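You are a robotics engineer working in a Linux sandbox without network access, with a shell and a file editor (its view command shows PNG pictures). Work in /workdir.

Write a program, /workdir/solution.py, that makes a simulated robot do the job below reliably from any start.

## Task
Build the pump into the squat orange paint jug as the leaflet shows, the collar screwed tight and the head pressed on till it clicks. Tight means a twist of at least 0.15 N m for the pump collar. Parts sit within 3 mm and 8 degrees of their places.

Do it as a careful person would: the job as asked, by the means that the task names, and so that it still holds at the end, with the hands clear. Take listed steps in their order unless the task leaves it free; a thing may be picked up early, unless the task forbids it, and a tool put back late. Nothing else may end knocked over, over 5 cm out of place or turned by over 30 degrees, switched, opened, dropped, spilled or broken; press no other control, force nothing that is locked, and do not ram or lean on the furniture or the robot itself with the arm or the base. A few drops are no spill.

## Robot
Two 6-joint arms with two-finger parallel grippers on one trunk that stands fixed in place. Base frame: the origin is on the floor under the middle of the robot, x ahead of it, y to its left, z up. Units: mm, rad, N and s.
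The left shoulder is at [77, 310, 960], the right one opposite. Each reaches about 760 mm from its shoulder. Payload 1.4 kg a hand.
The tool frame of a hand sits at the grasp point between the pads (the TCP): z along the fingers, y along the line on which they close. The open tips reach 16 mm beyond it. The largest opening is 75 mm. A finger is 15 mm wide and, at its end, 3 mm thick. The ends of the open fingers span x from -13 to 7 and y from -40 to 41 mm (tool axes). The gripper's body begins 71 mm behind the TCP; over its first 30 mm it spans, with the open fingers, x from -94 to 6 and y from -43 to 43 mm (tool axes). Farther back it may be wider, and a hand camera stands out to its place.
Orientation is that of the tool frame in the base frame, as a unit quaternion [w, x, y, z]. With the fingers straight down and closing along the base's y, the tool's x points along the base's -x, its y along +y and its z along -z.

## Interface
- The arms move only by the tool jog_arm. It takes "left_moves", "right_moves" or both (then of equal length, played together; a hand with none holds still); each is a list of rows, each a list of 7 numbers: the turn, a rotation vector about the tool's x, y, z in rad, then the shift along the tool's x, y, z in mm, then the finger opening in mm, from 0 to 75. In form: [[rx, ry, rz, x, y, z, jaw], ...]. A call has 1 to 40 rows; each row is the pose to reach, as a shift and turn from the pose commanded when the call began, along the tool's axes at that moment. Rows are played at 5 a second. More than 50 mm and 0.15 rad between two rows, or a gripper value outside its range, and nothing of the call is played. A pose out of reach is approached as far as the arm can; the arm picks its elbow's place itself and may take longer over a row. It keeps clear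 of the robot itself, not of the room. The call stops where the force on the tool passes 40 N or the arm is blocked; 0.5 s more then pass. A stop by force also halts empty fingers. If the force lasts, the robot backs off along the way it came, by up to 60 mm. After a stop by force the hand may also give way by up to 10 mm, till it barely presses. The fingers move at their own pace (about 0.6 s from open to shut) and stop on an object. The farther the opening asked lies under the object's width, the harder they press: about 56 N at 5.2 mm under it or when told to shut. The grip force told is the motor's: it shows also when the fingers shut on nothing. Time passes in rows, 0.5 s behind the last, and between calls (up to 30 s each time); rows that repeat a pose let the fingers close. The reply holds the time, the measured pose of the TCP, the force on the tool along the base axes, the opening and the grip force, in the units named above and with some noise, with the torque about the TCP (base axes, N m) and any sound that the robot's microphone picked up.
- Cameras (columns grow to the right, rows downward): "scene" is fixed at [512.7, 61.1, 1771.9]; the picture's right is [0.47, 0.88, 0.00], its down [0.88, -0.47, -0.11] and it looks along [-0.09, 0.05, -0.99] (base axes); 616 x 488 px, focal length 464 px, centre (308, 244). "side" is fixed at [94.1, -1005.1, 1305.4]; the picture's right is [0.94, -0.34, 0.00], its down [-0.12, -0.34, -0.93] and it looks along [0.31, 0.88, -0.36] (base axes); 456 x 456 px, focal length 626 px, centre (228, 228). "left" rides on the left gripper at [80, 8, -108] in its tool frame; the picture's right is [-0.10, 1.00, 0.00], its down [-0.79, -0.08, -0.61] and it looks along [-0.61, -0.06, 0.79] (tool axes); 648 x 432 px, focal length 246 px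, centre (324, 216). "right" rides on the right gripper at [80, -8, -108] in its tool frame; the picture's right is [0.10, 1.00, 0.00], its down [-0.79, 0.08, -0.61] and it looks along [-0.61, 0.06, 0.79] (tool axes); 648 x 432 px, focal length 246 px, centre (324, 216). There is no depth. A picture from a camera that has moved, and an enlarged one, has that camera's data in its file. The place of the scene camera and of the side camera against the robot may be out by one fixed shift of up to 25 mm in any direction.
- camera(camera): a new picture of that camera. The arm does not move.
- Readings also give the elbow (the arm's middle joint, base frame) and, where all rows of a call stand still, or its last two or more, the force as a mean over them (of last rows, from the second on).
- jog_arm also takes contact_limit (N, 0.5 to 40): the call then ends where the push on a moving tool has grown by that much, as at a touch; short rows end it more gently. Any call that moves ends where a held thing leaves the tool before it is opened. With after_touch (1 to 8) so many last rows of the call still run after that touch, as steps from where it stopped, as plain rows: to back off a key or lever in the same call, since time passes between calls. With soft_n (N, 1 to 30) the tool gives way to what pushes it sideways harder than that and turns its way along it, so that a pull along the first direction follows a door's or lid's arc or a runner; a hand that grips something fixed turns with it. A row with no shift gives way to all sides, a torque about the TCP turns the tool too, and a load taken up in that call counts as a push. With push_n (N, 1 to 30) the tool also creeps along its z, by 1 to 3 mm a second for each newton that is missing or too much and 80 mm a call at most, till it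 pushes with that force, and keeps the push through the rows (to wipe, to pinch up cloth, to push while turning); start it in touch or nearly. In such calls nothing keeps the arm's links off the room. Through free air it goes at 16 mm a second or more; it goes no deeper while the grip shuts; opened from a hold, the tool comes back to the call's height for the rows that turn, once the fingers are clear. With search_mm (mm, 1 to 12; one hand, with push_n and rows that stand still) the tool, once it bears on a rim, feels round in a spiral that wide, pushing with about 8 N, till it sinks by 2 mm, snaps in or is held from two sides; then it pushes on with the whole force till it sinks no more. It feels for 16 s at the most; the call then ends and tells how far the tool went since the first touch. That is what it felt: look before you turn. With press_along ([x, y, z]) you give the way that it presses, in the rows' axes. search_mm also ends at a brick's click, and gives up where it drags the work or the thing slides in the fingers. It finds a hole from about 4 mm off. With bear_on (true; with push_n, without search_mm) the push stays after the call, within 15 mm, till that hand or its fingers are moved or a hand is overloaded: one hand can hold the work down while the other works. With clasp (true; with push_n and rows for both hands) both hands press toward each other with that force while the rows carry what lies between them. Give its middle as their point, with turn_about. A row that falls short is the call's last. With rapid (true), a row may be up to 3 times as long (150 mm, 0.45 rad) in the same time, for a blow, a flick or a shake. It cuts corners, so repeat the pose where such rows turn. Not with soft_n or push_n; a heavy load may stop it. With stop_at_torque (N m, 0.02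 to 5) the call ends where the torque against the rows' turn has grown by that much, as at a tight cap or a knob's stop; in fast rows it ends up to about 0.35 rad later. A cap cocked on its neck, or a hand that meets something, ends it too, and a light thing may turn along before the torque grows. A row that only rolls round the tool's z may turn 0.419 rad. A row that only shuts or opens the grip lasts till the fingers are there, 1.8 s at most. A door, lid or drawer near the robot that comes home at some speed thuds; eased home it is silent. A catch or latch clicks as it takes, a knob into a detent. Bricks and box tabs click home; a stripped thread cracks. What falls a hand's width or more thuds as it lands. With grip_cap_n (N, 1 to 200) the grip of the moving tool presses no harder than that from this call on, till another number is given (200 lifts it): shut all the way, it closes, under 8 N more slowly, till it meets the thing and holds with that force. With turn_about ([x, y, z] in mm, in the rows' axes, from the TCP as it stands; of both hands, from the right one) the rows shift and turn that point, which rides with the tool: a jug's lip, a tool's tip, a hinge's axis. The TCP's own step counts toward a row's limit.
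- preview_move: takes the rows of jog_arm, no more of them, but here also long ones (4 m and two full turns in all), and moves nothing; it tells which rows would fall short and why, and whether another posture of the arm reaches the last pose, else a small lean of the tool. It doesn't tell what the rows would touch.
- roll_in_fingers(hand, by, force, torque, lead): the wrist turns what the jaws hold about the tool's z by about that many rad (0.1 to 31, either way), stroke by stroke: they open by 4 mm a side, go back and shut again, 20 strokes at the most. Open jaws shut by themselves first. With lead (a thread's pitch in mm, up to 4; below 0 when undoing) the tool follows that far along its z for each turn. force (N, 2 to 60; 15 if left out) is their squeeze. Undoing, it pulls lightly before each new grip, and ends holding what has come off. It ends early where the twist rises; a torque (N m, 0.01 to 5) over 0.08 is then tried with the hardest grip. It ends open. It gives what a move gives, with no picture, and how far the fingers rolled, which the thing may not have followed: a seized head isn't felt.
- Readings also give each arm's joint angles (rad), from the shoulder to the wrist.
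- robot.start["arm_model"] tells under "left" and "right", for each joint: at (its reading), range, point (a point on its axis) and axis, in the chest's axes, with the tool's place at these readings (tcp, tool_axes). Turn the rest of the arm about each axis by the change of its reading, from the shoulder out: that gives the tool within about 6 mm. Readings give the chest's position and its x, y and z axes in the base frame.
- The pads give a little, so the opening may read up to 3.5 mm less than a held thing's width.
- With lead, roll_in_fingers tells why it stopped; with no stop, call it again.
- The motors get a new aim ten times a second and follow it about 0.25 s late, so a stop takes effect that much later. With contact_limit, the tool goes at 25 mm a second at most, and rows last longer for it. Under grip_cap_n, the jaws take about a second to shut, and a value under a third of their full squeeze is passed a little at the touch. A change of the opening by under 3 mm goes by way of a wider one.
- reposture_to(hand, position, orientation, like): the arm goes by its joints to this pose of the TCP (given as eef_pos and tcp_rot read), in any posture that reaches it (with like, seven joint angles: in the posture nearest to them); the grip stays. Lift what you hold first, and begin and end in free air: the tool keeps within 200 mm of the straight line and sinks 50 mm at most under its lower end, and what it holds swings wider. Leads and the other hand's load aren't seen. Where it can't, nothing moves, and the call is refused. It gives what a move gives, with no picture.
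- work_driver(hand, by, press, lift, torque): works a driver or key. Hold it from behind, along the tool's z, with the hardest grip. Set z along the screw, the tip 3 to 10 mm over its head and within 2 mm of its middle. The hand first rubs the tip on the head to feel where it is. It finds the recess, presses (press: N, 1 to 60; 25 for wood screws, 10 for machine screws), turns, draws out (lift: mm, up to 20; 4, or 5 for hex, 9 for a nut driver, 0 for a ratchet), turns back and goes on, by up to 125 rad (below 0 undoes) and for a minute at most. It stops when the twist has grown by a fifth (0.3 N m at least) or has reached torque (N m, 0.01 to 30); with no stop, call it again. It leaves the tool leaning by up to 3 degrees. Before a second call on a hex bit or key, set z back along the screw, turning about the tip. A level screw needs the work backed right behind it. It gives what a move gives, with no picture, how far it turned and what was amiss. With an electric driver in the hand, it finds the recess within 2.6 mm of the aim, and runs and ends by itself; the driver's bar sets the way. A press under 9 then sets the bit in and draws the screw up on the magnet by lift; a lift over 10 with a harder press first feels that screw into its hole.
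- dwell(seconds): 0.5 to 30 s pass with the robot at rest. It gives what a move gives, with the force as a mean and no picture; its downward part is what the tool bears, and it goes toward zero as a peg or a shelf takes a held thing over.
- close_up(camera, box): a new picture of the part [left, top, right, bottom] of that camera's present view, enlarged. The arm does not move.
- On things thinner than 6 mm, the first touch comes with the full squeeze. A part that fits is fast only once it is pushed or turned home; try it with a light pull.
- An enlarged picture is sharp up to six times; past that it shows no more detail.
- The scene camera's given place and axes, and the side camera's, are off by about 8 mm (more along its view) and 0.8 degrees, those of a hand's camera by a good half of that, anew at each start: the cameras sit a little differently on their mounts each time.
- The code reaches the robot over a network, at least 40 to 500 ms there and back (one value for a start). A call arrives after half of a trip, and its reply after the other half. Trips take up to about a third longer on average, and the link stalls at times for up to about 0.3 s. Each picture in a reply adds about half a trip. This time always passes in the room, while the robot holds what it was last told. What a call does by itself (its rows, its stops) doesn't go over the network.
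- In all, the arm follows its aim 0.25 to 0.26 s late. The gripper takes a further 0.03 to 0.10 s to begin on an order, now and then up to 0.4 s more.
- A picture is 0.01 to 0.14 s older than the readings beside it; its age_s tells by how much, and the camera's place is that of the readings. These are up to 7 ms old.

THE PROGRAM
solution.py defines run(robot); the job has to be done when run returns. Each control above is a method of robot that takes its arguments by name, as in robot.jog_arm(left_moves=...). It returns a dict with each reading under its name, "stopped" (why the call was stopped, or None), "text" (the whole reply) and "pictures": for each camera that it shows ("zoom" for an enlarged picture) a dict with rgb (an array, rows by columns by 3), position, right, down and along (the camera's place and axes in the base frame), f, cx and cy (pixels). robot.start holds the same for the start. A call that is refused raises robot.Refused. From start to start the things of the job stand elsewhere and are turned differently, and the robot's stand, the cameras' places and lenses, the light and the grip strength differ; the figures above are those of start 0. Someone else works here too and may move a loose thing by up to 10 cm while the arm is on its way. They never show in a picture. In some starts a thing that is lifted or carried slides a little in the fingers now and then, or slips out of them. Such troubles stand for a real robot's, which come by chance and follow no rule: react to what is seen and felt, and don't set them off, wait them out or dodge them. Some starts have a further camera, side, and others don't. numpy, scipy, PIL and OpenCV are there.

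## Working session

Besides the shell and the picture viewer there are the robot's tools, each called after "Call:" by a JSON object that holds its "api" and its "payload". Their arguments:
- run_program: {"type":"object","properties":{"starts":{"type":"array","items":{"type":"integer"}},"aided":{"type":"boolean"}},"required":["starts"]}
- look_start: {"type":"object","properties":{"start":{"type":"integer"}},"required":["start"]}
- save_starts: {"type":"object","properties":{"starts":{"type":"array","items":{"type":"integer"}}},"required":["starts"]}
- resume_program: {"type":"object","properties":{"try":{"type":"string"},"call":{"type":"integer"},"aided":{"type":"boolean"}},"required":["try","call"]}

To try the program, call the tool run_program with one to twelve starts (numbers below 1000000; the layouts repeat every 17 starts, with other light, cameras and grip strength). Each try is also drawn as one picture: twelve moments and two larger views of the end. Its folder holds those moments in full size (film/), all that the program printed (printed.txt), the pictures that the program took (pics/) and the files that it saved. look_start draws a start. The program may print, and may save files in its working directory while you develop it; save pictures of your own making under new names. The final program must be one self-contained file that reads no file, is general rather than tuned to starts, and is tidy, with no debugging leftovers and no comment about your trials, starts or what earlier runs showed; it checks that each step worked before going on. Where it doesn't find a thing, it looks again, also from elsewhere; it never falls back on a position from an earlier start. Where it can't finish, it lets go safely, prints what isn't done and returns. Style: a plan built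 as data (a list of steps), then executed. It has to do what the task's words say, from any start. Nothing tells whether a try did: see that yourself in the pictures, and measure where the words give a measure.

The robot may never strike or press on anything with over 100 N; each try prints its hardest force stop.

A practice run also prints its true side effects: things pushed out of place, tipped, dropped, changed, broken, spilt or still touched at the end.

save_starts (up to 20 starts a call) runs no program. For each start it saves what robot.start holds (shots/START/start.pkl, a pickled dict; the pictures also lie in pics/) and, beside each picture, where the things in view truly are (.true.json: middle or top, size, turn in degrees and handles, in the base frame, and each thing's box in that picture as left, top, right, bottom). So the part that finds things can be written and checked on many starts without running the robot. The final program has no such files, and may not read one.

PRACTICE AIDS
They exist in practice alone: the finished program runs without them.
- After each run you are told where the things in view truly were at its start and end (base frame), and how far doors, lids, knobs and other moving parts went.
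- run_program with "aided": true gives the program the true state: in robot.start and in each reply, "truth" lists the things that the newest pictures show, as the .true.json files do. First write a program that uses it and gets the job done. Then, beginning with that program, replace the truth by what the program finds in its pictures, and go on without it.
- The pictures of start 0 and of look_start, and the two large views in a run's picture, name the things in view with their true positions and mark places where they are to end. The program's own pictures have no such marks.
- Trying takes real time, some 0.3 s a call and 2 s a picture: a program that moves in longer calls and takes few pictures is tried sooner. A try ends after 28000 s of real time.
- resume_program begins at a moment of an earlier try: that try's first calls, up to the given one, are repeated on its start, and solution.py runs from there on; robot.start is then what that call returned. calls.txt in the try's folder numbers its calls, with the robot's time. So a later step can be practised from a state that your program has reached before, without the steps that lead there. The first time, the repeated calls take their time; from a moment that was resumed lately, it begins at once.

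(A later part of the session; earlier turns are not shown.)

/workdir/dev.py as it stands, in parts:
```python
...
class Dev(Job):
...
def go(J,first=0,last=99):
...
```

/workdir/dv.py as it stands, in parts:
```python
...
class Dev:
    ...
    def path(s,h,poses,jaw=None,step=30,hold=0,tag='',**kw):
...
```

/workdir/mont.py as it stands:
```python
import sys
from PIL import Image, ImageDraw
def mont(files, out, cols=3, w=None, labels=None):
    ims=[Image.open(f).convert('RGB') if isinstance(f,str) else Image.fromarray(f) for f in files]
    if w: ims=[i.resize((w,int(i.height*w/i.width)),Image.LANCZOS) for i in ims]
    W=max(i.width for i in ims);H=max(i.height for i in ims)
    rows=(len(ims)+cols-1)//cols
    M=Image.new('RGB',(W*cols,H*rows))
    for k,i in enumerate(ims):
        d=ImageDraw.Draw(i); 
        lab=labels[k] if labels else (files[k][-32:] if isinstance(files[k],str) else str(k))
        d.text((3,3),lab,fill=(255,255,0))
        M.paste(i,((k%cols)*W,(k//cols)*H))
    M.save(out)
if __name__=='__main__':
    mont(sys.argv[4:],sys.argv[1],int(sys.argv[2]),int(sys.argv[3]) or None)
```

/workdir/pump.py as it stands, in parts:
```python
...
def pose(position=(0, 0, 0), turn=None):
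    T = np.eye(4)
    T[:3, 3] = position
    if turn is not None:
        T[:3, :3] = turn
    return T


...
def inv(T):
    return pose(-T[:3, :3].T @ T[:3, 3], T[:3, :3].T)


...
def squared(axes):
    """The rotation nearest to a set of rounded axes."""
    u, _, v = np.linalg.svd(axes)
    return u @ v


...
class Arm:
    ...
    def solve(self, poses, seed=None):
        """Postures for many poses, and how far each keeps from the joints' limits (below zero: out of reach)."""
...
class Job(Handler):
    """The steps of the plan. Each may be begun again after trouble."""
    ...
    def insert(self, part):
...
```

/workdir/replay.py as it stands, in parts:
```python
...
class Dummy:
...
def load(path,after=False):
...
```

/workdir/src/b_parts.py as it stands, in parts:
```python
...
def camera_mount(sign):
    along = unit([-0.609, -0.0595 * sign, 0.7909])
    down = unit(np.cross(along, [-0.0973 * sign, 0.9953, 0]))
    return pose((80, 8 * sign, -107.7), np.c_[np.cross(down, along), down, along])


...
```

```bash
cd /workdir; cat src/f_find.py
```

```text
# ---------------------------------------------------------------- finding things by their colours

# Log brightness, red less green and green less blue, all against the table's colour; then how far each may stray.
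TONES = {
    "table": ((-0.05, 0, 0), (0.35, 0.03, 0.03)),
    "orange": ((0, 0.23, 0.24), (0.6, 0.08, 0.08)),
    "wood": ((0, 0.085, 0.105), (0.45, 0.035, 0.04)),
    "red": ((-0.45, 0.32, -0.01), (0.6, 0.14, 0.05)),
    "blue": ((-0.2, -0.11, -0.16), (0.6, 0.07, 0.08)),
    "white": ((0.55, 0, -0.01), (0.28, 0.03, 0.035)),
    "black": ((-1.2, 0.02, 0.02), (0.55, 0.09, 0.09)),
}


def circle(radius, z, count=8):
    a = np.arange(count) * 2 * np.pi / count
    return np.c_[radius * np.cos(a), radius * np.sin(a), 0 * a + z]


def frame_of(half_x, half_y, z):
    corners = np.array([(1, 1, 1), (-1, 1, 1), (-1, -1, 1), (1, -1, 1)]) * (half_x, half_y, z)
    return np.concatenate([np.linspace(corners[k - 1], corners[k], 4, endpoint=False) for k in range(4)])


# Points on and round each thing, and the tone that they show.
MARKS = {
    "jug": [("orange", np.r_[circle(44, 90, 12), circle(28, 110)]), ("table", circle(72, 30, 12))],
    "collar": [("white", circle(12.5, 32)), ("black", circle(1.5, 31, 3)), ("table", circle(34, 8))],
    "ring": [("red", circle(9, 12)), ("table", circle(19, 4))],
    "board": [("wood", frame_of(67, 52, 12)), ("table", frame_of(86, 71, 0)),
              ("table", np.linspace((-35, 25, 15), (-35, 25, 60), 4))],
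    "block": [("wood", frame_of(38, 28, 12)), ("table", frame_of(55, 45, 0))],
    "piston": [("blue", np.linspace((0, 0, 25), (0, 0, 65), 4))],
    "head": [("black", np.r_[circle(8, 27, 5), np.linspace((0, -22, 20), (0, -55, 20), 5)])],
}

CELL = 3.0
PLAN_GRID = np.stack(np.meshgrid(np.arange(150, 850, CELL), np.arange(-560, 480, CELL), indexing="ij"), -1)


class Tones:
    """How well each place over the table shows each tone in a view."""

    def __init__(self, view, level):
        self.view, self.level, self.plans = view, level, {}
        colours = self.sample(view.smooth, 0)[90:160, 90:250].reshape(-1, 3)
        colours = colours[(np.ptp(colours, axis=1) < 0.3 * colours.max(1)) & (colours.max(1) > 45)]
        relative = (view.smooth + 2) / (np.median(colours, axis=0) if len(colours) > 50 else np.full(3, 110))
        total = relative.sum(2, keepdims=True)
        self.features = np.concatenate([np.log(total / 3), -np.diff(relative, axis=2) / total], 2)
        self.maps = {}

    def map(self, tone):
        if tone not in self.maps:
            usual, spread = TONES[tone]
            self.maps[tone] = np.exp(-0.5 * (((self.features - usual) / spread) ** 2).sum(2)).astype(np.float32)
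        return self.maps[tone]

    def sample(self, image, z):
        pixels, depth = self.view.project(np.dstack([PLAN_GRID, np.full(PLAN_GRID.shape[:2], self.level + z)]))
        pixels = np.where(depth[..., None] > 30, pixels, -9).astype(np.float32)
        return cv2.remap(image, pixels[..., 0], pixels[..., 1], cv2.INTER_LINEAR)

    def at(self, tone, point):
        """The tone at a point that is given against a place on the table, for every such place."""
        key = (tone, 4 * round(point[2] / 4))
        if key not in self.plans:
            self.plans[key] = np.pad(self.sample(self.map(tone), key[1]), 60)
        i, j = np.rint(point[:2] / CELL).astype(int) + 60
        return self.plans[key][i:i + PLAN_GRID.shape[0], j:j + PLAN_GRID.shape[1]]

    def places(self, marks, yaws):
        """The few best poses on the table for the marks, with their scores."""
        best = np.zeros(PLAN_GRID.shape[:2], np.float32)
        best_yaw = np.zeros_like(best)
        for yaw in yaws:
            score = 1.0
            for tone, points in marks:
                score = score * (0.03 + sum(self.at(tone, p) for p in points @ rot(UP * yaw).T) / len(points))
            best_yaw[score > best] = yaw
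            best = np.maximum(best, score)
        found = []
        for _ in range(3):
            cell = np.unravel_index(best.argmax(), best.shape)
            found.append((best[cell] ** (1 / len(marks)), upright(*PLAN_GRID[cell], 0, best_yaw[cell])))
            best[np.linalg.norm(PLAN_GRID - PLAN_GRID[cell], axis=2) < 30] = 0
        return found

    def label_votes(self, belief, jug, yaws):
        """For each turn of the jug, how well its label would explain which of its wall is not orange."""
        out = circle(1, 0, 180)
        points = (jug.point() + 52.8 * out + np.array([17, 24, 32, 48, 56, 63])[:, None, None] * UP).reshape(-1, 3)
        weights = (unit(self.view.camera.point() - points) * np.tile(out, (6, 1))).sum(1) - 0.15
        weights = (weights.clip(0) * belief.in_sight(self.view, points)).reshape(6, -1)
        weights = np.minimum(weights, np.minimum(np.roll(weights, 1, 1), np.roll(weights, -1, 1)))
        pixels = self.view.project(points)[0].astype(np.float32).reshape(6, -1, 2)
        orange, pale = (cv2.remap(image, pixels[..., 0], pixels[..., 1], cv2.INTER_LINEAR)
                        for image in (self.map("orange"), self.map("white") + self.map("table")))
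        bearings = np.arctan2(out[:, 1], out[:, 0])
        covered = np.abs(wrap(bearings - yaws[:, None] + np.pi / 2)) < LABEL_HALF
        return covered @ ((pale.clip(0, 1) - orange) * weights).sum(0)


class Finder(Workshop):
    """Finding things anywhere on the table."""

    # Places for a hand with a view of the table: x, y outward, z and the turn toward the middle.
    LOOKOUTS = ((300, 400, 980, 0.6), (330, 150, 1010, 0.2), (420, 430, 980, 1.0))

    def park(self, arm, lookout=0):
        x, y, z, yaw = self.LOOKOUTS[lookout]
        goal = pose((x, y * arm.sign, z), leaning(-yaw * arm.sign, 0.65))
        if np.linalg.norm(arm.tool.point() - goal[:3, 3]) > 30:
            self.travel(arm, goal)

    def viewpoints(self, cameras, lookouts=len(LOOKOUTS)):
        """The cameras where they are, and then again with the hands at each of so many lookouts."""
        yield from cameras
        for lookout in range(lookouts):
            for arm in self.arms:
                if arm.held or arm.jaw > 0:
                    with suppress(Trouble):
                        self.park(arm, lookout)
            yield from cameras

    def find(self, things):
        for camera in self.viewpoints([self.scene] + [arm.camera for arm in self.arms]):
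            view = self.picture(camera)
            self.take_in(view)
            tones = Tones(view, self.table.point()[2])
            things = [thing for thing in things if not self.spot(thing, tones)]
            if not things:
                return
        raise Lost(things)

    def spot(self, thing, tones):
        """Looks more closely at the places whose colours suit the thing, till its outline fits one."""
        marks, turns = list(MARKS.get(thing.name, ())), thing.name in ("board", "block", "head")
        for child in self.things.values():
            if turns and child.parent is thing and child.shown and child.name in MARKS:
                marks.append((MARKS[child.name][0][0], apply(child.T, MARKS[child.name][0][1])))
        size = max(np.linalg.norm(solid.centre) + solid.reach for solid in thing.solids)
        camera, before = tones.view.camera, self.belief.copy()
        others = [other for other in self.standing() if other is not thing]
        for score, T in tones.places(marks, np.radians(np.arange(0, 360, 6)) if turns else [0]) if marks else ():
            if score < 0.42 or not self.belief.in_sight(tones.view, self.table.point(12) + [T[:3, 3]], others)[0]:
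                continue
            self.belief.place(thing, self.table, T, [80, 80, 0, 0, 0, 5 * turns])
            self.belief.tie(thing, camera, 5)
            if self.confirm(thing, camera, thing.point(20), 0.8 * size + 20):
                return True
            self.belief.restore(before)
        return False

    def confirm(self, thing, camera, focus, radius):
        """Whether a close look finds a thing, with all that it carries, about where it is believed to be."""
        report = self.take_in(self.picture(camera, focus, radius))
        counts, shares = np.transpose([report[member] for member in self.family(thing)])
        return counts.sum() > 20 and counts @ shares > 0.76 * counts.sum()

    def look_round(self, arm, subject):
        """A wide look, which also follows up the other things if they have been moved."""
        view = self.picture(arm.camera)
        standing = self.standing()
        for thing in standing:
            self.unsettle(thing, 0.7)
        report = self.fit(view, list({subject, self.base_of(subject)}))
        for thing in misfits(report, standing):
            level = self.table.point()[2]
            self.spot(thing, Tones(view, level)) or self.spot(thing, Tones(self.picture(self.scene), level))

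    def find_label(self, arm):
        """The turn of the jug, from an end of its label on which the colours and the edges agree."""
        label, yaws = self.label, np.radians(np.arange(0.5, 360))
        for camera in self.viewpoints([arm.camera, self.other(arm).camera, self.scene]):
            view = self.picture(camera, self.jug.point(55), 80)
            try:
                self.fit(view, [self.jug], (1, 4, 12))
            except Lost:
                continue
            votes = Tones(view, self.table.point()[2]).label_votes(self.belief, self.jug, yaws)
            yaw = yaws[votes.argmax()]
            if votes[np.abs(wrap(yaws - yaw)) > np.radians(8)].max() > votes.max() - 1.5:
                continue
            before = self.belief.copy()
            self.belief.place(label, self.jug, upright(0, 0, 0, yaw - yaw_of(self.jug.world())), [0, 0, 0, 0, 0, 2])
            count, share = self.belief.refine(view, [label], self.belief.seek(view, [label]))[label]
            label.shown = False
            found, doubt = yaw_of(label.world()), self.belief.turn_doubt(label)
            if count > 25 and share > 0.6 and doubt < 0.015 and abs(wrap(found - yaw)) < np.radians(4):
                return found
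            self.belief.restore(before)
        raise Lost([self.jug])

    def find_spout(self):
        """The turn of the head, which shows best from above."""
        head = self.things["head"]
        self.belief.loosen(head, [0, 0, 0, 0, 0, 3])
        for camera in self.viewpoints([self.scene] + [arm.camera for arm in self.arms]):
            with suppress(Lost):
                self.fit(self.picture(camera, apply(head.world(), head.solids[1].centre), 70), [head])
                if self.belief.turn_doubt(head) < 0.015:
                    return yaw_of(head.world())
        raise Lost([head])
```

```bash
cd /workdir; cat > /tmp/p1.py <<'E'
from replay import *
import json
J=Job(Dummy(914213))
a=J.arms[1]
print(a.range.T)
np.set_printoptions(precision=3)
for n in (95,98,100,105,108,123,134,145,156,167,178,189,200,203,214,219):
    p=glob.glob('runs/063_start914213/pics/%03d_*.json'%n)[0]
    d=json.load(open(p))
    C=pose(d['position'],squared(np.transpose([d['right'],d['down'],d['along']])))
    T=C@inv(camera_mount(-1))
    q,m=a.solve(T)
    print(n,T[:3,3].round(1),'lean %.1f'%np.degrees(np.arccos(-T[2,2])),'yaw %.1f'%np.degrees(np.arctan2(T[1,2],T[0,2])),'ytilt %.1f'%np.degrees(np.arcsin(T[2,1])),q[0],m)
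print(d)
E
PYTHONPATH=/workdir python3 /tmp/p1.py; ls runs/063_start914213/film; cat summ.py; cat src/b_parts.py
```

```text
00_0s.png
01_24s.png
02_56s.png
03_83s.png
04_106s.png
05_138s.png
06_184s.png
07_229s.png
08_289s.png
09_313s.png
10_353s.png
11_384s.png
import sys,glob,re
for r in sorted(glob.glob('/workdir/runs/%s*'%sys.argv[1])):
    try: L=open(r+'/dev.log').read().splitlines()
    except: continue
    c=[l.split()[1][:4]+':'+l.split()[-1] for l in L if l.startswith('CATCH')]
    t=[l[8:110] for l in L if l.startswith(('TROUBLE','GAVE'))]
    lined=[int(l.split()[4]) for l in L if l.startswith('LINED')]
    print(r.split('/')[-1],L[-1][:50],'| maxpics',max(lined or [0]),'| catches',' '.join(c))
    for x in t: print('     ',x)
# ---------------------------------------------------------------- the things of the job and the robot (mm)

EDGE = True
TABLE = 740.0
NECK_TOP = 134.4
LABEL_HALF = np.radians(66)


def slab(half_x, half_y, height):
    return [box((-half_x, half_x), (-half_y, half_y), (0, height - 0.6), rims=(0,)),
            box((0.3 - half_x, half_x - 0.3), (0.3 - half_y, half_y - 0.3), (1, height - 0.3), rims=(height - 0.3,))]


SHAPES = {
    "jug": [Lathe([(0, 0), (45, 0), (49.4, 0.7, EDGE), (52.35, 7.3), (52.35, 80.6), (51.5, 88), (47.7, 95.1),
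                   (40.4, 100.9), (29, 109), (19, 116.3), (19, NECK_TOP, EDGE), (15.65, NECK_TOP, EDGE),
                   (14.4, 133.2, EDGE), (14.4, 100), (0, 100)])],
    "label": [Label(52.5, LABEL_HALF, 13.6, 66)],
    "barrel": [Lathe([(0, 0), (3.6, 0, EDGE), (4.45, 1), (4.45, 54.5), (5.4, 54.5, EDGE), (13.5, 68.8, EDGE),
                      (13.5, 122.1), (18.5, 122.1, EDGE), (18.5, 125.1, EDGE), (13.5, 125.1), (13.5, 137.2, EDGE),
                      (11.7, 137.2, EDGE), (10.4, 136, EDGE), (10.4, 80), (0, 80)])],
    "ball": [Ball((0, 0, 7), 7)],
    "spring": [Coil(8.6, 0.82, (0, 1, 10, 11), (0.8, 2.3, 31.7, 33.2))],
    "piston": [Lathe([(0, 0), (9, 0, EDGE), (9.93, 1.15), (9.93, 13.9, EDGE), (5.94, 16), (5.94, 69.1),
                      (4.95, 70.2, EDGE), (0, 70.2)])],
    "collar": [Lathe([(0, 0), (24.1, 0, EDGE), (24.1, 18.6, EDGE), (17.5, 18.6), (17.5, 32.1, EDGE),
                      (6.7, 32.1, EDGE), (6.7, 10), (0, 10)])],
    "ring": [Lathe([(0, 0), (11.4, 0, EDGE), (11.4, 13, EDGE), (7.1, 13, EDGE), (6.6, 1), (0, 1)])],
    "head": [Lathe([(0, 0), (9.35, 0, EDGE), (9.35, 10.9), (13.9, 12.8), (16.5, 25, EDGE), (13.9, 27.9, EDGE),
                    (0, 27.9)]),
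             rod((0, -17, 19), (0, -57, 19), 3.95), rod((0, -61, 19), (0, -64.4, 7), 3.95)],
    "board": slab(75, 60, 11.9) + [
        Lathe([(0, 12), (17.8, 12, EDGE), (17.8, 95.3, EDGE), (14.7, 95.3, EDGE), (14.7, 13), (0, 13)],
              pose((-35, 25, 0))),
        Lathe([(0, 12), (13.3, 12), (13.3, 25.7), (10.9, 25.7, EDGE), (10.9, 13), (0, 13)], pose((-35, -30, 0))),
        rod((40, -30, 12), (40, -30, 15), 7, drawn=False)],
    "block": slab(45, 35, 11.7) + [rod((-20, 0, 11), (-20, 0, 22), 5, drawn=False),
                                   rod((22, 0, 11), (22, 0, 36), 8, drawn=False)],
}

# Where the parts stand on their holders, and their play there (mm and degrees).
HOLDERS = {
    "barrel": ("board", upright(-35, 25, 12), [0.5, 0.5, 0.2, 0.8, 0.8, 0]),
    "piston": ("board", upright(-35, -30, 12), [0.5, 0.5, 0.2, 0.8, 0.8, 0]),
    "spring": ("board", upright(40, 25, 12), [0.5, 0.5, 0.2, 0.8, 0.8, 0]),
    "ball": ("board", upright(40, -30, 14), [0.5, 0.5, 0.3, 0, 0, 0]),
    "head": ("block", upright(-20, 0, 22.15, np.pi / 2), [0.4, 0.4, 0.3, 1, 1, 2]),
}

PAD = np.array([0.5, 0.0, 10.0])
FINGER = ((16, -5.7, 0.1, 3.0), (-10.6, -27.3, 0.5, 7.6), (-50.3, -67.4, 4.2, 24.0), (-64, -94, 4.2, 24.6))
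PALM = [box((-94, 6), (-45, 45), (-101, -64)), rod((-43, 0, -101), (-43, 0, -250), 34, drawn=False)]
TRUNK = box((-100, 165), (-440, 440), (750, 875))


def finger(sign):
    """One finger with its pad at y = 0. FINGER lists its sections as z, back edge, inner face and outer face."""
    solids = []
    for k, sections in enumerate(zip(FINGER, FINGER[1:])):
        corners = [(x, sign * y, z) for z, back, inner, outer in sections for x in (back, 6.5) for y in (inner, outer)]
        edges = [(corners[3], corners[7]), (corners[0], corners[4]), (corners[2], corners[3]), (corners[2], corners[0])]
        solids.append(Hull(corners, edges[:(4, 2, 0)[k]]))
    return solids


def camera_mount(sign):
    along = unit([-0.609, -0.0595 * sign, 0.7909])
    down = unit(np.cross(along, [-0.0973 * sign, 0.9953, 0]))
    return pose((80, 8 * sign, -107.7), np.c_[np.cross(down, along), down, along])


def hand_spheres(opening):
    """Rows of x, y, z and radius that cover a hand, with more room to spare the farther they lie from the tips."""
    rows = [(x, y, -84, 28) for x in (-78, -44, -10) for y in (-32, 0, 32)]
    rows += [(-43, 0, z, 55) for z in (-135, -185, -235)] + [(86, 0, -116, 25), (55, 0, -128, 18), (25, 0, -135, 18)]
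    levels = np.array(FINGER[::-1])
    for z in (14.5, 9, 2, -6, -15, -25, -37, -50):
        back, inner, outer = (np.interp(z, levels[:, 0], levels[:, k]) for k in (1, 2, 3))
        radius = (outer - inner) / 2
        rows += [(x, sign * (opening / 2 + inner + radius), z, radius + (14.5 - z) * 0.08)
                 for x in np.linspace(back + radius, 6.5 - radius, 4) for sign in (1, -1)]
    return np.array(rows, float)


def leaning(yaw, lean):
    """The tool's axes with the fingers closing level and pointing down and toward yaw."""
    return rot(UP * yaw) @ rot([0, -lean, 0]) @ np.diag([-1.0, 1.0, -1.0])Traceback (most recent call last):
  File "/tmp/p1.py", line 1, in <module>
    from replay import *
  File "/workdir/replay.py", line 1, in <module>
    from dev import *
  File "/workdir/dev.py", line 4, in <module>
    import pump
  File "/workdir/pump.py", line 10, in <module>
    import cv2
ModuleNotFoundError: No module named 'cv2'
```

```bash
cd /workdir; cp /tmp/p1.py p1.py; python3 p1.py
```

```text
[[-2.6 -1.5  0.  -1.5  0.  -2.1]
 [ 3.   2.1  3.1  1.5  3.1  2.1]]
95 [534.5  79.2 839.4] lean 51.5 yaw 35.4 ytilt -1.0 [ 0.688  0.857  1.402 -0.016  1.626  0.021] [1.068]
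98 [530.9  81.2 809.4] lean 51.2 yaw 35.3 ytilt -1.1 [ 0.695  0.911  1.428 -0.091  1.632  0.026] [1.093]
100 [530.2  80.6 797.3] lean 51.3 yaw 35.4 ytilt -0.7 [ 0.694  0.933  1.443 -0.13   1.631  0.032] [1.108]
105 [528.7  80.  831.8] lean 52.2 yaw 35.0 ytilt -1.0 [ 0.698  0.853  1.452 -0.072  1.639  0.031] [1.117]
108 [584.  -61.7 951.4] lean 54.3 yaw 21.5 ytilt -0.9 [0.44  0.561 1.475 0.159 1.624 0.018] [1.14]
123 [593.9 -60.5 939.6] lean 53.3 yaw 20.0 ytilt -1.7 [0.441 0.62  1.415 0.178 1.644 0.018] [1.08]
134 [593.3 -62.2 938.7] lean 55.5 yaw 19.9 ytilt -1.6 [0.44  0.596 1.485 0.093 1.647 0.02 ] [1.151]
145 [593.  -61.9 938.4] lean 56.2 yaw 20.4 ytilt -1.5 [0.438 0.59  1.504 0.069 1.639 0.014] [1.169]
156 [592.1 -62.7 938. ] lean 55.8 yaw 21.3 ytilt -1.1 [0.433 0.589 1.503 0.078 1.622 0.012] [1.168]
167 [589.7 -64.  936.7] lean 54.7 yaw 20.9 ytilt -1.3 [0.434 0.588 1.495 0.104 1.628 0.014] [1.161]
178 [593.  -62.2 937.6] lean 49.7 yaw 20.5 ytilt -1.1 [0.434 0.655 1.326 0.296 1.629 0.024] [0.991]
189 [593.6 -61.7 937.4] lean 47.7 yaw 20.2 ytilt -0.7 [0.434 0.683 1.258 0.37  1.631 0.038] [0.923]
200 [594.1 -62.1 937.2] lean 46.3 yaw 20.5 ytilt -0.5 [0.431 0.703 1.212 0.419 1.624 0.039] [0.878]
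203 [582.6 -66.1 931.6] lean 40.3 yaw 19.4 ytilt -0.7 [0.434 0.747 1.105 0.59  1.633 0.054] [0.77]
214 [577.2 -68.1 940.2] lean 30.5 yaw 21.8 ytilt -0.4 [0.426 0.974 0.591 1.045 1.594 0.025] [0.256]
219 [ 303.1 -398.9  976.5] lean 38.9 yaw 35.0 ytilt -1.0 [-0.641 -0.226  2.084  1.036  0.933 -1.199] [0.5]
{'position': [202.8, -481.7, 1010.4], 'right': [-0.6493, 0.7564, -0.0792], 'down': [0.1288, 0.2121, 0.9687], 'along': [0.7496, 0.6188, -0.2351], 'f': 1473.7, 'cx': -204.0, 'cy': 330.0, 'age_s': 0.039}
```

```bash
cd /workdir; cat > solution.py <<'E'
import sys; sys.path.insert(0,'/workdir')
from dev import *
def run(robot):
    J=Dev(robot); go(J,0,3)
E
cd runs/063_start914213/pics; python3 /workdir/mont.py /workdir/v/a.png 3 560 105_zoom.png 108_right.png 111_zoom.png 122_zoom.png 123_zoom.png 206_zoom.png
```

```text
(no output)
```

View /workdir/v/a.png

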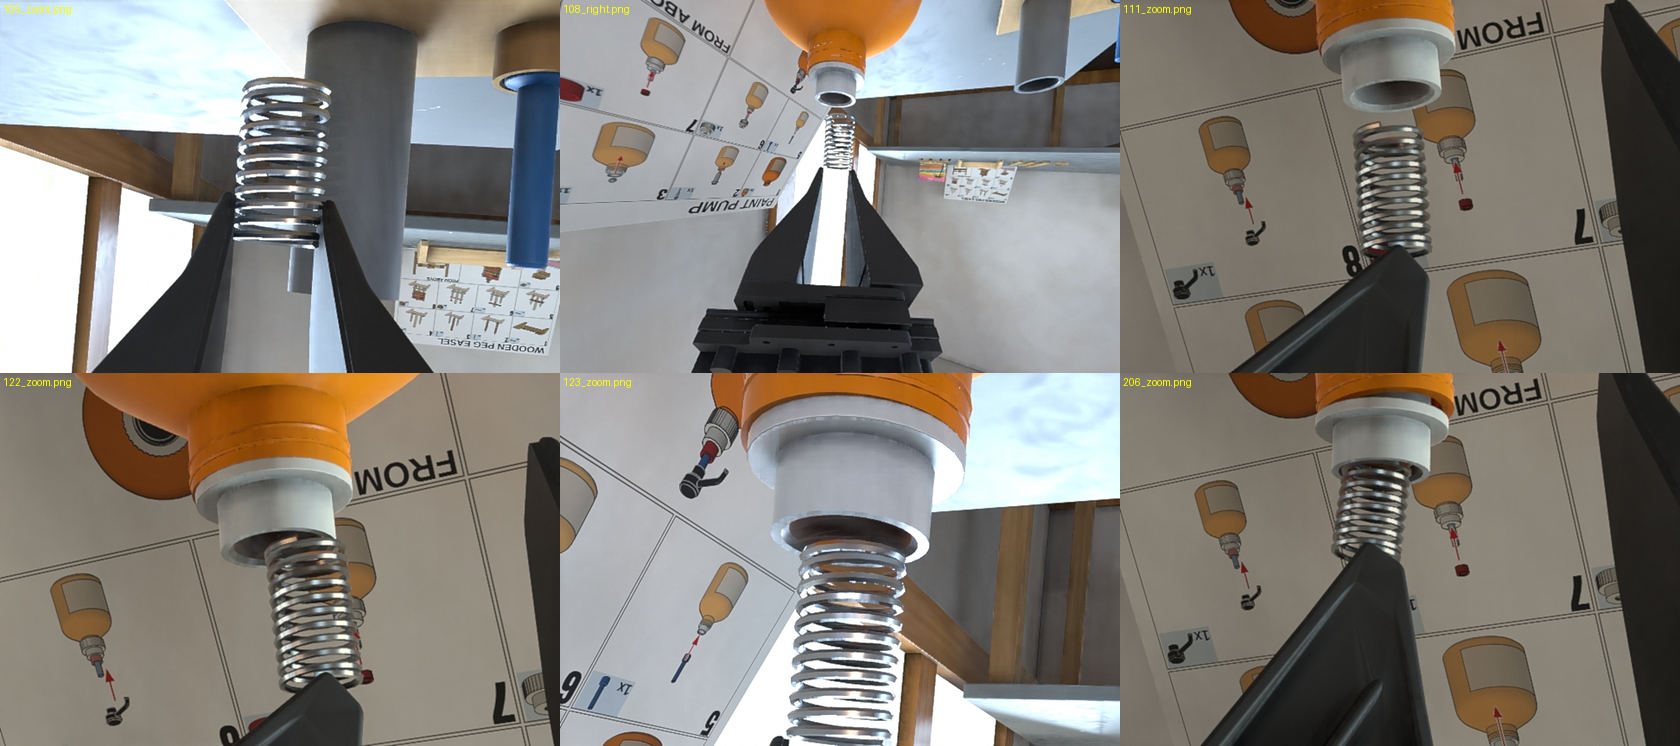

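Call:
{"api": "run_program", "payload": {"starts": [914213], "aided": true}}

```text
start 914213: the program ran to its end; ended at 210 s after 127 calls; force stops 0; side effects: none; picture: runs/064_start914213/film.png
truly, at the start (base frame, mm): squat paint jug middle [595.0, -62.0, 807.0], turned -150.0 degrees; pump barrel middle [581.0, 141.0, 820.0], turned -127.0 degrees; valve ball middle [492.0, 114.0, 761.0], turned 143.0 degrees; pump spring middle [536.0, 81.0, 769.0], turned 143.0 degrees; pump piston middle [538.0, 174.0, 787.0], turned 143.0 degrees; dose ring middle [301.0, -88.0, 746.0], turned 142.0 degrees; pump collar middle [372.0, -30.0, 756.0], turned -159.0 degrees; pump head middle [405.0, -137.0, 776.0], turned -28.0 degrees; peg block middle [408.0, -131.0, 758.0], turned -118.0 degrees; drying board middle [540.0, 128.0, 787.0], turned -127.0 degrees
truly, at the end (base frame, mm): squat paint jug middle [595.0, -62.0, 807.0], turned -150.0 degrees; pump barrel middle [595.0, -61.0, 820.0], turned -139.0 degrees; valve ball middle [595.0, -61.0, 821.0], turned 137.0 degrees; pump spring middle [594.0, -60.0, 848.0], turned 120.0 degrees; pump piston middle [537.0, 174.0, 787.0], turned 143.0 degrees; dose ring middle [301.0, -88.0, 746.0], turned 142.0 degrees; pump collar middle [372.0, -30.0, 756.0], turned -159.0 degrees; pump head middle [405.0, -137.0, 776.0], turned -28.0 degrees; drying board middle [540.0, 128.0, 787.0], turned -127.0 degrees; pump leaflet middle [738.0, -172.0, 873.0], turned -135.0 degrees; peg block middle [408.0, -131.0, 758.0], turned -118.0 degrees
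finished: calls 127 t 210.0 real 219
```

```bash
cd /workdir; sed -n '/===== 3/,$p' runs/064_start914213/dev.log | cut -c1-250; cat src/c_sight.py
```

```text
===== 3 put the spring on the ball
GRIP spring right lean 55 yaw 43
  #88 drive l 24 asked [-218.6  321.5   23.9] err [-0.9  0.5 -0.6] F [ 0.3 -1.5  0. ] w 74.5 q3 2.1
  #89 drive r 20 asked [ -56.7  141.7 -101.5] err [ 1.5 -1.3  1.4] F [-0.3 -0.2  1.4] w 48.7 q3 1.5
p036 #90 right f245 0.2s dtool [ 1.  -2.7 -0.7] jug:95/0.97 spring:64/0.93 piston:62/0.96 board:259/0.99 rightF:71/0.98 rightF:73/0.98
  #91 drive r 8 asked [ -2.7   4.1 -30.7] err [ 0.5 -1.3 -1.1] F [1.9 1.9 0.7] w 37.2 q3 1.5
  #91 settle r True calls 1 from [ 2.7 -4.1 30.7] left [ 0.5 -1.4 -1.1] tol 2.0 2.5
p037 #92 right f665 0.3s dtool [ 0.4  1.  -0.6] spring:268/0.85 piston:142/0.95 board:321/0.92 rightF:114/0.47 rightF:131/0.33
p038 #92 right f665 0.2s dtool [-0.1 -0.2 -0.7] spring:269/0.87 piston:142/0.95 board:317/0.93 rightF:114/0.46 rightF:131/0.32
p039 #92 right f665 0.2s dtool [-0.  -0.6 -0.5] spring:235/0.73 piston:142/0.95 board:318/0.93 rightF:114/0.47 rightF:131/0.32
  #93 settle r True calls 1 from [ 0.9 -0.6  8.7] left [-1.3 -0.3 -2.2] tol 1.5 2.5
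p040 #94 right f862 0.3s dtool [0.5 1.6 0.3] spring:309/0.86 piston:161/0.95 board:255/0.92 rightF:156/0.97 rightF:170/0.97
  #99 settle r True calls 5 from [-0.9  1.2  2.9] left [-0.3 -0.8  0.8] tol 1.0 1.0
  #100 jaws r 0 -> 18.1 F [ 0.4 -0.3 -0.4] grip 13.3
  #101 bear r 10 push 0 asked [ 0.  0. 40.] err [-0.7  0.  -1.4] F [-1.1 -0.8 -2.4] T10 [ 0.2  0.  -0.1] w 18.1
p041 #102 right f740 0.3s dtool [-0.3 -0.5 -0.7] held [-2.1 -0.1  0.2 -0.1 -0.2  0.1] spring:267/0.91 piston:174/0.96 board:315/0.96 rightF:120/0.95 rightF:130/0.98
  #103 drive r 21 asked [  58.1 -141.7  120.1] err [ 0.1  2.1 -0.4] F [-1.4 -0.7  1.6] w 18.1 q3 1.5
p042 #104 right f245 0.2s dtool [-1.3  1.8  3.2] held [-1.2  0.1  2.1 -0.4 -1.8  0.5] jug:70/0.96 barrel:146/0.93 spring:57/0.96 board:135/0.96 rightF:71/0.92 rightF:73/0.98
  #105 drive l 24 asked [ 217.5 -321.4  -27.4] err [-1.3 -1.7  0.2] F [-5.5  2.9 -2.9] w 74.5 q3 1.1
p043 #106 left f245 0.2s dtool [1.2 0.  1.2] held [ 0.7 -0.  -1.2  0.   0.  -0. ] jug:90/0.97 barrel:60/0.93 spring:23/0.93 collar:103/0.93 ring:42/0.93 head:61/0.91 board:31/0.98 block:76/0.91 leftF:74/0.99 leftF:72/0.97 rightF:16/1.00
p044 #107 left f1248 0.2s dtool [-0.1  0.2 -0.3] held [-0.1 -0.   0.1 -0.   0.3  0. ] jug:89/0.92 barrel:305/0.96 spring:191/0.81 leftF:139/0.91 rightF:65/0.98
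  #108 drive r 6 asked [  1.6  -3.6 -18.9] err [-1.   1.5  0.5] F [-0.1 -0.3  0.2] w 18.1 q3 1.5
  #111 settle r True calls 4 from [-1.   4.8 19.2] left [-0.4  0.4  1.3] tol 0.7 2.0
p045 #112 left f1473 0.3s dtool [-0.   0.3 -0.8] held [-0.6 -0.   0.6 -0.   1.6  0. ] jug:184/0.93 barrel:342/0.94 spring:202/0.91 leftF:92/0.89 rightF:49/0.95
p046 #113 right f939 0.2s dtool [ 1.  -1.5 -0.4] held [ 0.3 -0.1 -0.1  0.2 -0.1 -0.2] jug:129/0.71 barrel:502/0.97 spring:221/0.85 rightF:25/0.91 rightF:36/0.94
  #114 settle r True calls 1 from [ 0.6 -1.3  0.7] left [ 0.1 -0.3  0.7] tol 0.7 2.0
p047 #115 left f1473 0.3s dtool [ 0.   0.  -0.3] held [-0.2 -0.  -0.  -0.   0.1  0. ] jug:184/0.93 barrel:339/0.95 spring:201/0.93 leftF:92/0.89 rightF:50/0.96
p048 #116 right f936 0.2s dtool [ 0.4 -0.6 -0. ] held [ 0.2 -0.   0.   0.1  0.  -0.1] jug:127/0.68 barrel:501/0.96 spring:225/0.88 rightF:28/0.89 rightF:39/0.96
  #119 settle r True calls 3 from [ 0.4 -1.   0.6] left [-0.4  0.1  0. ] tol 0.7 2.0
p049 #120 left f1473 0.3s dtool [-0.1 -0.  -0.2] held [-0.2 -0.  -0.1 -0.   0.   0. ] jug:183/0.93 barrel:331/0.92 spring:200/0.92 leftF:92/0.90 rightF:52/0.96
p050 #121 right f939 0.2s dtool [0.1 0.1 0.3] held [ 0.2  0.   0.1  0.1  0.  -0.1] jug:127/0.71 barrel:500/0.95 spring:231/0.88 rightF:31/0.92 rightF:42/0.94
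LOWEST spring 0 4.0
LINED spring 0 pics 6 off [-0.2  0.4  4.2] tilt 1.5
  #122 DIP spring 153.5 -11.2 -> 143.0 moved [ -0.6  -0.9 -10.5] dq [-2.1 19.6 -1.3 -0.4 -3.4 -0.1] F [-2.1 -1.2  0.8]
  #123 bear r 6 push 0 asked [ -0.7  -0.3 -12.9] err [0.3 0.6 1. ] F [ 2.6  2.5 -0.8] T10 [ 0.   0.1 -0.6] w 18.1
  #124 jaws r 32.6 -> 32.3 F [ 2.7  2.2 -1. ] grip 0.1
  #125 drive r 8 asked [-0.  -0.  31.2] err [ 0.3  0.3 -1.2] F [-0.8  0.1 -1.4] w 32.3 q3 1.5
  TRUTH moved spring [595. -62. 910.] -> [594. -60. 848.] tilt 0
p051 #126 left f1473 0.3s dtool [ 0.  -0.   0.1] jug:131/0.95 barrel:322/0.97 spring:151/0.32 leftF:107/0.91
p052 #127 left f1473 0.2s dtool [-0.3  0.1  0.6] jug:207/0.94 barrel:388/0.97 leftF:73/0.91
STATE spring world [594.3 -59.5 831.5] in jug [-0.  0. 91.] tilt 0.0 yaw -150 truth [594.0, -60.0, 848.0] 0 [831.0, 865.0] 120.0 jug [595.0, -62.0, 807.0] -150.0
SAVED 3 at call 127
DONE 3 call 127 t 210.0 real 219
finished: calls 127 t 210.0 real 219
# ---------------------------------------------------------------- what is believed about the room

SWELL = 0.15


class Frame:
    """A rigid thing or a camera, placed against its parent."""

    def __init__(self, name, parent, T, solids=()):
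        self.name, self.parent, self.T, self.solids = name, parent, T, list(solids)
        self.slot = None
        self.shown = True
        self.rest = None

    def world(self):
        return self.T if self.parent is None else self.parent.world() @ self.T

    def chain(self):
        return [self] + ([] if self.parent is None else self.parent.chain())

    def present(self):
        return all(link.shown for link in self.chain())

    def point(self, z=0.0):
        return apply(self.world(), UP * z)


class View:
    """A picture together with the frame of the camera that took it."""

    def __init__(self, camera, picture):
        self.camera = camera
        self.rgb = np.asarray(picture["rgb"], np.float32)
        self.f = picture["f"]
        self.centre = np.array([picture["cx"], picture["cy"]]) - 0.5
        self.size = np.array(self.rgb.shape[1::-1])
        self.smooth = cv2.GaussianBlur(self.rgb, (0, 0), 0.8)
        self.maps = {}

    def project(self, points):
        local = apply(inv(self.camera.world()), points)
        return self.f * local[..., :2] / np.maximum(local[..., 2:], 1.0) + self.centre, local[..., 2]

    def inside(self, pixels, margin=3):
        return ((pixels > margin) & (pixels < self.size - 1 - margin)).all(-1)

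    def edge_map(self, cell):
        """Evidence for an edge in each cell of so many pixels, for eight directions of its normal."""
        if cell not in self.maps:
            smoothing = 1.0 + cell / 5
            image = cv2.GaussianBlur(self.rgb, (0, 0), smoothing)
            gx, gy = (cv2.Scharr(image, -1, dx, 1 - dx, scale=1 / 32) for dx in (1, 0))
            xx, xy, yy = (cv2.transform(a * b, np.ones((1, 3))) for a, b in ((gx, gx), (gx, gy), (gy, gy)))
            power, norm = (xx + yy) / (xx + yy + (5.0 / smoothing) ** 2), np.sqrt((xx - yy) ** 2 + 4 * xy * xy) + 1e-6
            cosine, sine, layers = (xx - yy) / (2 * norm), xy / norm, []
            for angle in np.arange(8, dtype=np.float32) * np.float32(np.pi / 4):
                layer = power * np.square(np.square(0.5 + cosine * np.cos(angle) + sine * np.sin(angle)))
                layer = cv2.resize(layer, tuple(-(-self.size // cell)), interpolation=cv2.INTER_AREA)
                layers.append(cv2.GaussianBlur(layer, (0, 0), 1.2))
            self.maps[cell] = np.array(layers) - 0.7 * np.mean(layers, 0)
        return self.maps[cell]

    def edges_near(self, pixels, normals, span):
        """Offsets and strengths of the best few edges along each normal."""
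        steps = np.arange(-span - 1, span + 1.01, 0.5 if span < 8 else 1.0)
        along = np.c_[-normals[:, 1], normals[:, 0]]
        profile = 0
        for side in (-1.5, 0.0, 1.5):
            at = ((pixels + side * along)[:, None] + steps[None, :, None] * normals[:, None]).astype(np.float32)
            profile = profile + cv2.remap(self.smooth, at[..., 0], at[..., 1], cv2.INTER_CUBIC,
                                          borderMode=cv2.BORDER_REPLICATE) / 3
        pitch = steps[1] - steps[0]
        slope = np.linalg.norm(np.gradient(profile, pitch, axis=1), axis=2)
        before, here, after = slope[:, :-2], slope[:, 1:-1], slope[:, 2:]
        peaks = np.where((here >= before) & (here > after), here, 0)
        offsets = steps[1:-1] + pitch * 0.5 * (before - after) / np.minimum(before - 2 * here + after, -1e-6)
        best = np.argsort(-peaks, axis=1)[:, :4]
        strength = np.take_along_axis(peaks, best, 1)
        return np.where(strength > 0, np.take_along_axis(offsets, best, 1), 0), strength


class Belief:
    """All frames with their joint uncertainty; pictures refine it by matching the outlines of the known shapes."""

    def __init__(self):
        self.frames = []
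        self.cover = np.zeros((0, 0))
        self.random = np.random.default_rng(0)

    def add(self, name, parent, T, solids=(), sigma=None):
        frame = Frame(name, parent, T, solids)
        self.frames.append(frame)
        if sigma is not None:
            frame.slot = slice(len(self.cover), len(self.cover) + 6)
            self.cover = np.pad(self.cover, (0, 6))
            self.loosen(frame, sigma)
        return frame

    def loosen(self, frame, sigma, about=None):
        """sigma: three shifts in mm and three turns in degrees, of the frame or of a pose given in it."""
        root = np.diag(np.array(sigma) * [1, 1, 1, *[np.pi / 180] * 3] + 1e-6)
        if about is not None:
            root = np.kron(np.eye(2), about[:3, :3]) @ root
            root[:3] += np.cross(about[:3, 3], root[3:].T).T
        self.cover[frame.slot, frame.slot] += root @ root.T

    def carry(self, frame, matrix):
        self.cover[frame.slot, :] = matrix @ self.cover[frame.slot, :]
        self.cover[:, frame.slot] = self.cover[:, frame.slot] @ matrix.T

    def root(self):
        sizes, ways = np.linalg.eigh(self.cover)
        return ways * np.sqrt(sizes.clip(0) + 1e-10)

    def turn_doubt(self, frame):
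        """How far the frame's turn about its own upright may be out, in rad."""
        return np.sqrt(self.cover[frame.slot, frame.slot][5, 5])

    def copy(self):
        return [(frame.T, frame.parent, frame.shown, frame.rest) for frame in self.frames], self.cover.copy()

    def restore(self, copy):
        for frame, state in zip(self.frames, copy[0]):
            frame.T, frame.parent, frame.shown, frame.rest = state
        self.cover = copy[1].copy()

    def place(self, frame, parent, T, sigma, about=None):
        frame.parent, frame.T, frame.shown, frame.rest = parent, T, True, (T, np.array(sigma), about)
        self.cover[frame.slot, :] = self.cover[:, frame.slot] = 0
        self.loosen(frame, sigma, about)

    def jostle(self, frame, share):
        """Shakes a frame within the play that it was placed with: a share of what was learned since is lost."""
        T, sigma, about = frame.rest
        keep = np.r_[np.full(5, np.sqrt(1 - share ** 2)), 1]
        frame.T = T @ nudge(keep * twist_of(inv(T) @ frame.T))
        self.carry(frame, np.diag(keep))
        self.loosen(frame, share * sigma, about)

    def shift(self, delta):
        for frame in self.frames:
            if frame.slot is not None:
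                frame.T = frame.T @ nudge(delta[frame.slot])

    def rates(self, frame, points, ways):
        """How far points that ride on the frame move along the given ways, for a change of each unknown."""
        J = np.zeros((len(points), len(self.cover)))
        for link in frame.chain():
            if link.slot is not None:
                W = link.world()
                J[:, link.slot] = np.c_[ways @ W[:3, :3], np.cross(points - W[:3, 3], ways) @ W[:3, :3]]
        return J

    def tie(self, frame, camera, sigma):
        """Takes in that the camera sees the frame's origin in the believed direction, within sigma mm."""
        points = np.tile(frame.point(), (2, 1))
        across = swing(UP, unit(frame.point() - camera.point())).T[:2]
        J = self.rates(frame, points, across) - self.rates(camera, points, across)
        link = J @ self.cover
        self.cover = self.cover - link.T @ np.linalg.solve(link @ J.T + sigma ** 2 * np.eye(2), link)

    def in_sight(self, view, points, frames=None):
        """Which of the points lie in the picture with nothing known, or none of the given frames, in front of them."""
        pixels, depth = view.project(points)
        keep = view.inside(pixels) & (depth > 15)
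        for frame in self.frames if frames is None else frames:
            if not frame.solids or not frame.present():
                continue
            back = inv(frame.world())
            eye, local = apply(back, view.camera.point()), apply(back, points)
            for solid in frame.solids:
                near = keep & passes_within(eye, local, solid.centre, solid.reach)
                if near.any():
                    keep[near] = ~solid.hides(eye, local[near])
        return keep

    def outline(self, view, frames, gap=4.0):
        """The visible outline samples of the frames in a view."""
        eye = view.camera.point()
        found = []
        for index, frame in enumerate(frames):
            W = frame.world()
            for solid in frame.solids:
                pixel, depth = view.project(apply(W, solid.centre))
                if not solid.drawn or depth < 15:
                    continue
                if not view.inside(pixel, -2.5 * solid.reach * view.f / depth):
                    continue
                spacing = max(gap * depth / view.f, 0.4)
                points, tangents, normals = solid.outline(apply(inv(W), eye), spacing)
                ones = np.ones(len(points))
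                found.append((apply(W, points), tangents @ W[:3, :3].T, normals @ W[:3, :3].T,
                              index * ones.astype(int), spacing * ones))
        if not found:
            return None
        points, tangents, normals, owner, spacing = (np.concatenate(x) for x in zip(*found))
        pixels, depth = view.project(points)
        keep = self.in_sight(view, points + 0.2 * normals)
        if keep.sum() < 3:
            return None
        across = unit(view.project(points + 0.05 * tangents)[0] - pixels)[:, ::-1] * [1, -1]
        outward = ((view.project(points + 0.05 * normals)[0] - pixels) * across).sum(1) / 0.05
        samples = dict(points=points, pixels=pixels, normals=across, outward=outward, owner=owner, spacing=spacing,
                       scale=view.f / depth)
        return {key: value[keep] for key, value in samples.items()}

    def pixel_rates(self, view, frames, samples, directions):
        """How far each sample moves along a direction of the picture, for a change of each unknown."""
        W = view.camera.world()
        slant = (samples["pixels"] - view.centre) / view.f
        ways = (np.c_[directions, -(directions * slant).sum(1)] * samples["scale"][:, None]) @ W[:3, :3].T
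        J = -self.rates(view.camera, samples["points"], ways)
        for index in np.unique(samples["owner"]):
            mine = samples["owner"] == index
            J[mine] += self.rates(frames[index], samples["points"][mine], ways[mine])
        return J

    def seek(self, view, frames):
        """A wide random search for the change of the unknowns that lays the outlines on the picture's edges."""
        samples = self.outline(view, frames, 5.0)
        if samples is None:
            return np.zeros(len(self.cover))
        crowd = np.bincount(samples["owner"])[samples["owner"]]
        pick = self.random.random(len(crowd)) < 260 * crowd ** -0.5 / (crowd ** -0.5).sum()
        samples = {key: value[pick] for key, value in samples.items()}
        count = pick.sum()
        J = np.concatenate([self.pixel_rates(view, frames, samples, np.tile(d, (count, 1))) for d in np.eye(2)])
        root = self.root()
        _, sizes, basis = np.linalg.svd(J @ root / np.sqrt(count), full_matrices=False)
        basis, sizes = basis[sizes > 0.7], sizes[sizes > 0.7]
        if len(sizes) == 0 or sizes[0] < 1.5:
            return np.zeros(len(self.cover))
        moves = (J @ root @ basis.T).astype(np.float32)
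        layer = np.round(np.arctan2(samples["normals"][:, 1], samples["normals"][:, 0]) * 8 / np.pi).astype(int) % 8
        home = samples["pixels"].T.ravel().astype(np.float32)

        def merit(guesses, cell):
            at = np.rint(home + guesses.astype(np.float32) @ moves.T).astype(np.int32)
            u, v = np.clip(at[:, :count], 0, view.size[0] - 1), np.clip(at[:, count:], 0, view.size[1] - 1)
            seen = (u == at[:, :count]) & (v == at[:, count:])
            met = view.edge_map(cell)[layer, v // cell, u // cell] * seen
            return met.mean(1) * (1.5 + 1.25 * cell) - 0.006 * (guesses ** 2).sum(1)

        guesses = self.random.normal(size=(5000, len(sizes))) * np.clip(sizes / 8, 0.3, 1.2)
        guesses[0] = 0
        for cell, kept in ((4, 150), (4, 80), (2, 60), (2, 40), (2, 30), (1, 20), (1, 10), (1, 5)):
            order = np.argsort(-merit(guesses, cell))
            best = guesses[order[:kept]]
            jumps = self.random.normal(size=(1500, len(sizes))) * np.minimum(1.25 * cell / sizes, 0.6)
            jumps *= self.random.random(jumps.shape) < max(0.35, 2 / len(sizes))
            guesses = np.concatenate([best, best[self.random.integers(kept, size=len(jumps))] + jumps])
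        return root @ basis.T @ best[0]

    def match(self, view, frames, width):
        """Linear equations that pull the outlines onto the edges within about width pixels of them."""
        samples = self.outline(view, frames)
        if samples is None:
            return None
        samples["J"] = self.pixel_rates(view, frames, samples, samples["normals"])
        samples["offsets"], strength = view.edges_near(samples["pixels"], samples["normals"], np.ceil(2.5 * width + 1))
        rank = strength / strength.max(1)[:, None].clip(1e-3)
        samples["trust"] = strength ** 2 / (strength ** 2 + 3.0 ** 2) * rank ** 0.5
        samples["noise"] = 0.6 ** 2 + (0.12 * samples["scale"]) ** 2 * np.maximum(8 / samples["spacing"], 1)
        return samples

    @staticmethod
    def weigh(samples, moved, width):
        width = np.maximum(width, 0.12 * samples["scale"])[:, None]
        odds = samples["trust"] * np.exp(-0.5 * ((samples["offsets"] - moved[:, None]) / width) ** 2)
        total = odds.sum(1)
        return (odds * samples["offsets"]).sum(1) / (total + 1e-9), total / (total + 0.25)

    def refine(self, view, frames, start):
        """Takes in a view. Returns for each frame its count of visible samples and the share that met an edge.

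        Light and shade make things look a little stouter or slimmer, so each outline may also swell as a whole.
        """
        size = len(self.cover)
        root = self.root()
        self.shift(start)
        done = np.linalg.solve(root, start)
        for width in (3.0, 2.0, 1.4, 1.0):
            samples = self.match(view, frames, width)
            if samples is None:
                return {frame: (0, 0.0) for frame in frames}
            mine = samples["owner"][:, None] == np.arange(len(frames))
            A = np.c_[samples["J"] @ root, mine * SWELL * samples["outward"][:, None]]
            step = np.zeros(A.shape[1])
            for _ in range(4):
                target, met = self.weigh(samples, A @ step, width)
                weighted = A.T * met / samples["noise"]
                stiffness = np.eye(len(step)) + weighted @ A
                step = np.linalg.solve(stiffness, weighted @ target - np.pad(done, (0, len(frames))))
            self.shift(root @ step[:size])
            done += step[:size]
        cover = root @ np.linalg.inv(stiffness)[:size, :size] @ root.T
        self.cover = (cover + cover.T) / 2
        return {frame: (own.sum(), met @ own / (0.8 * max(own.sum(), 1))) for frame, own in zip(frames, mine.T)}
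```

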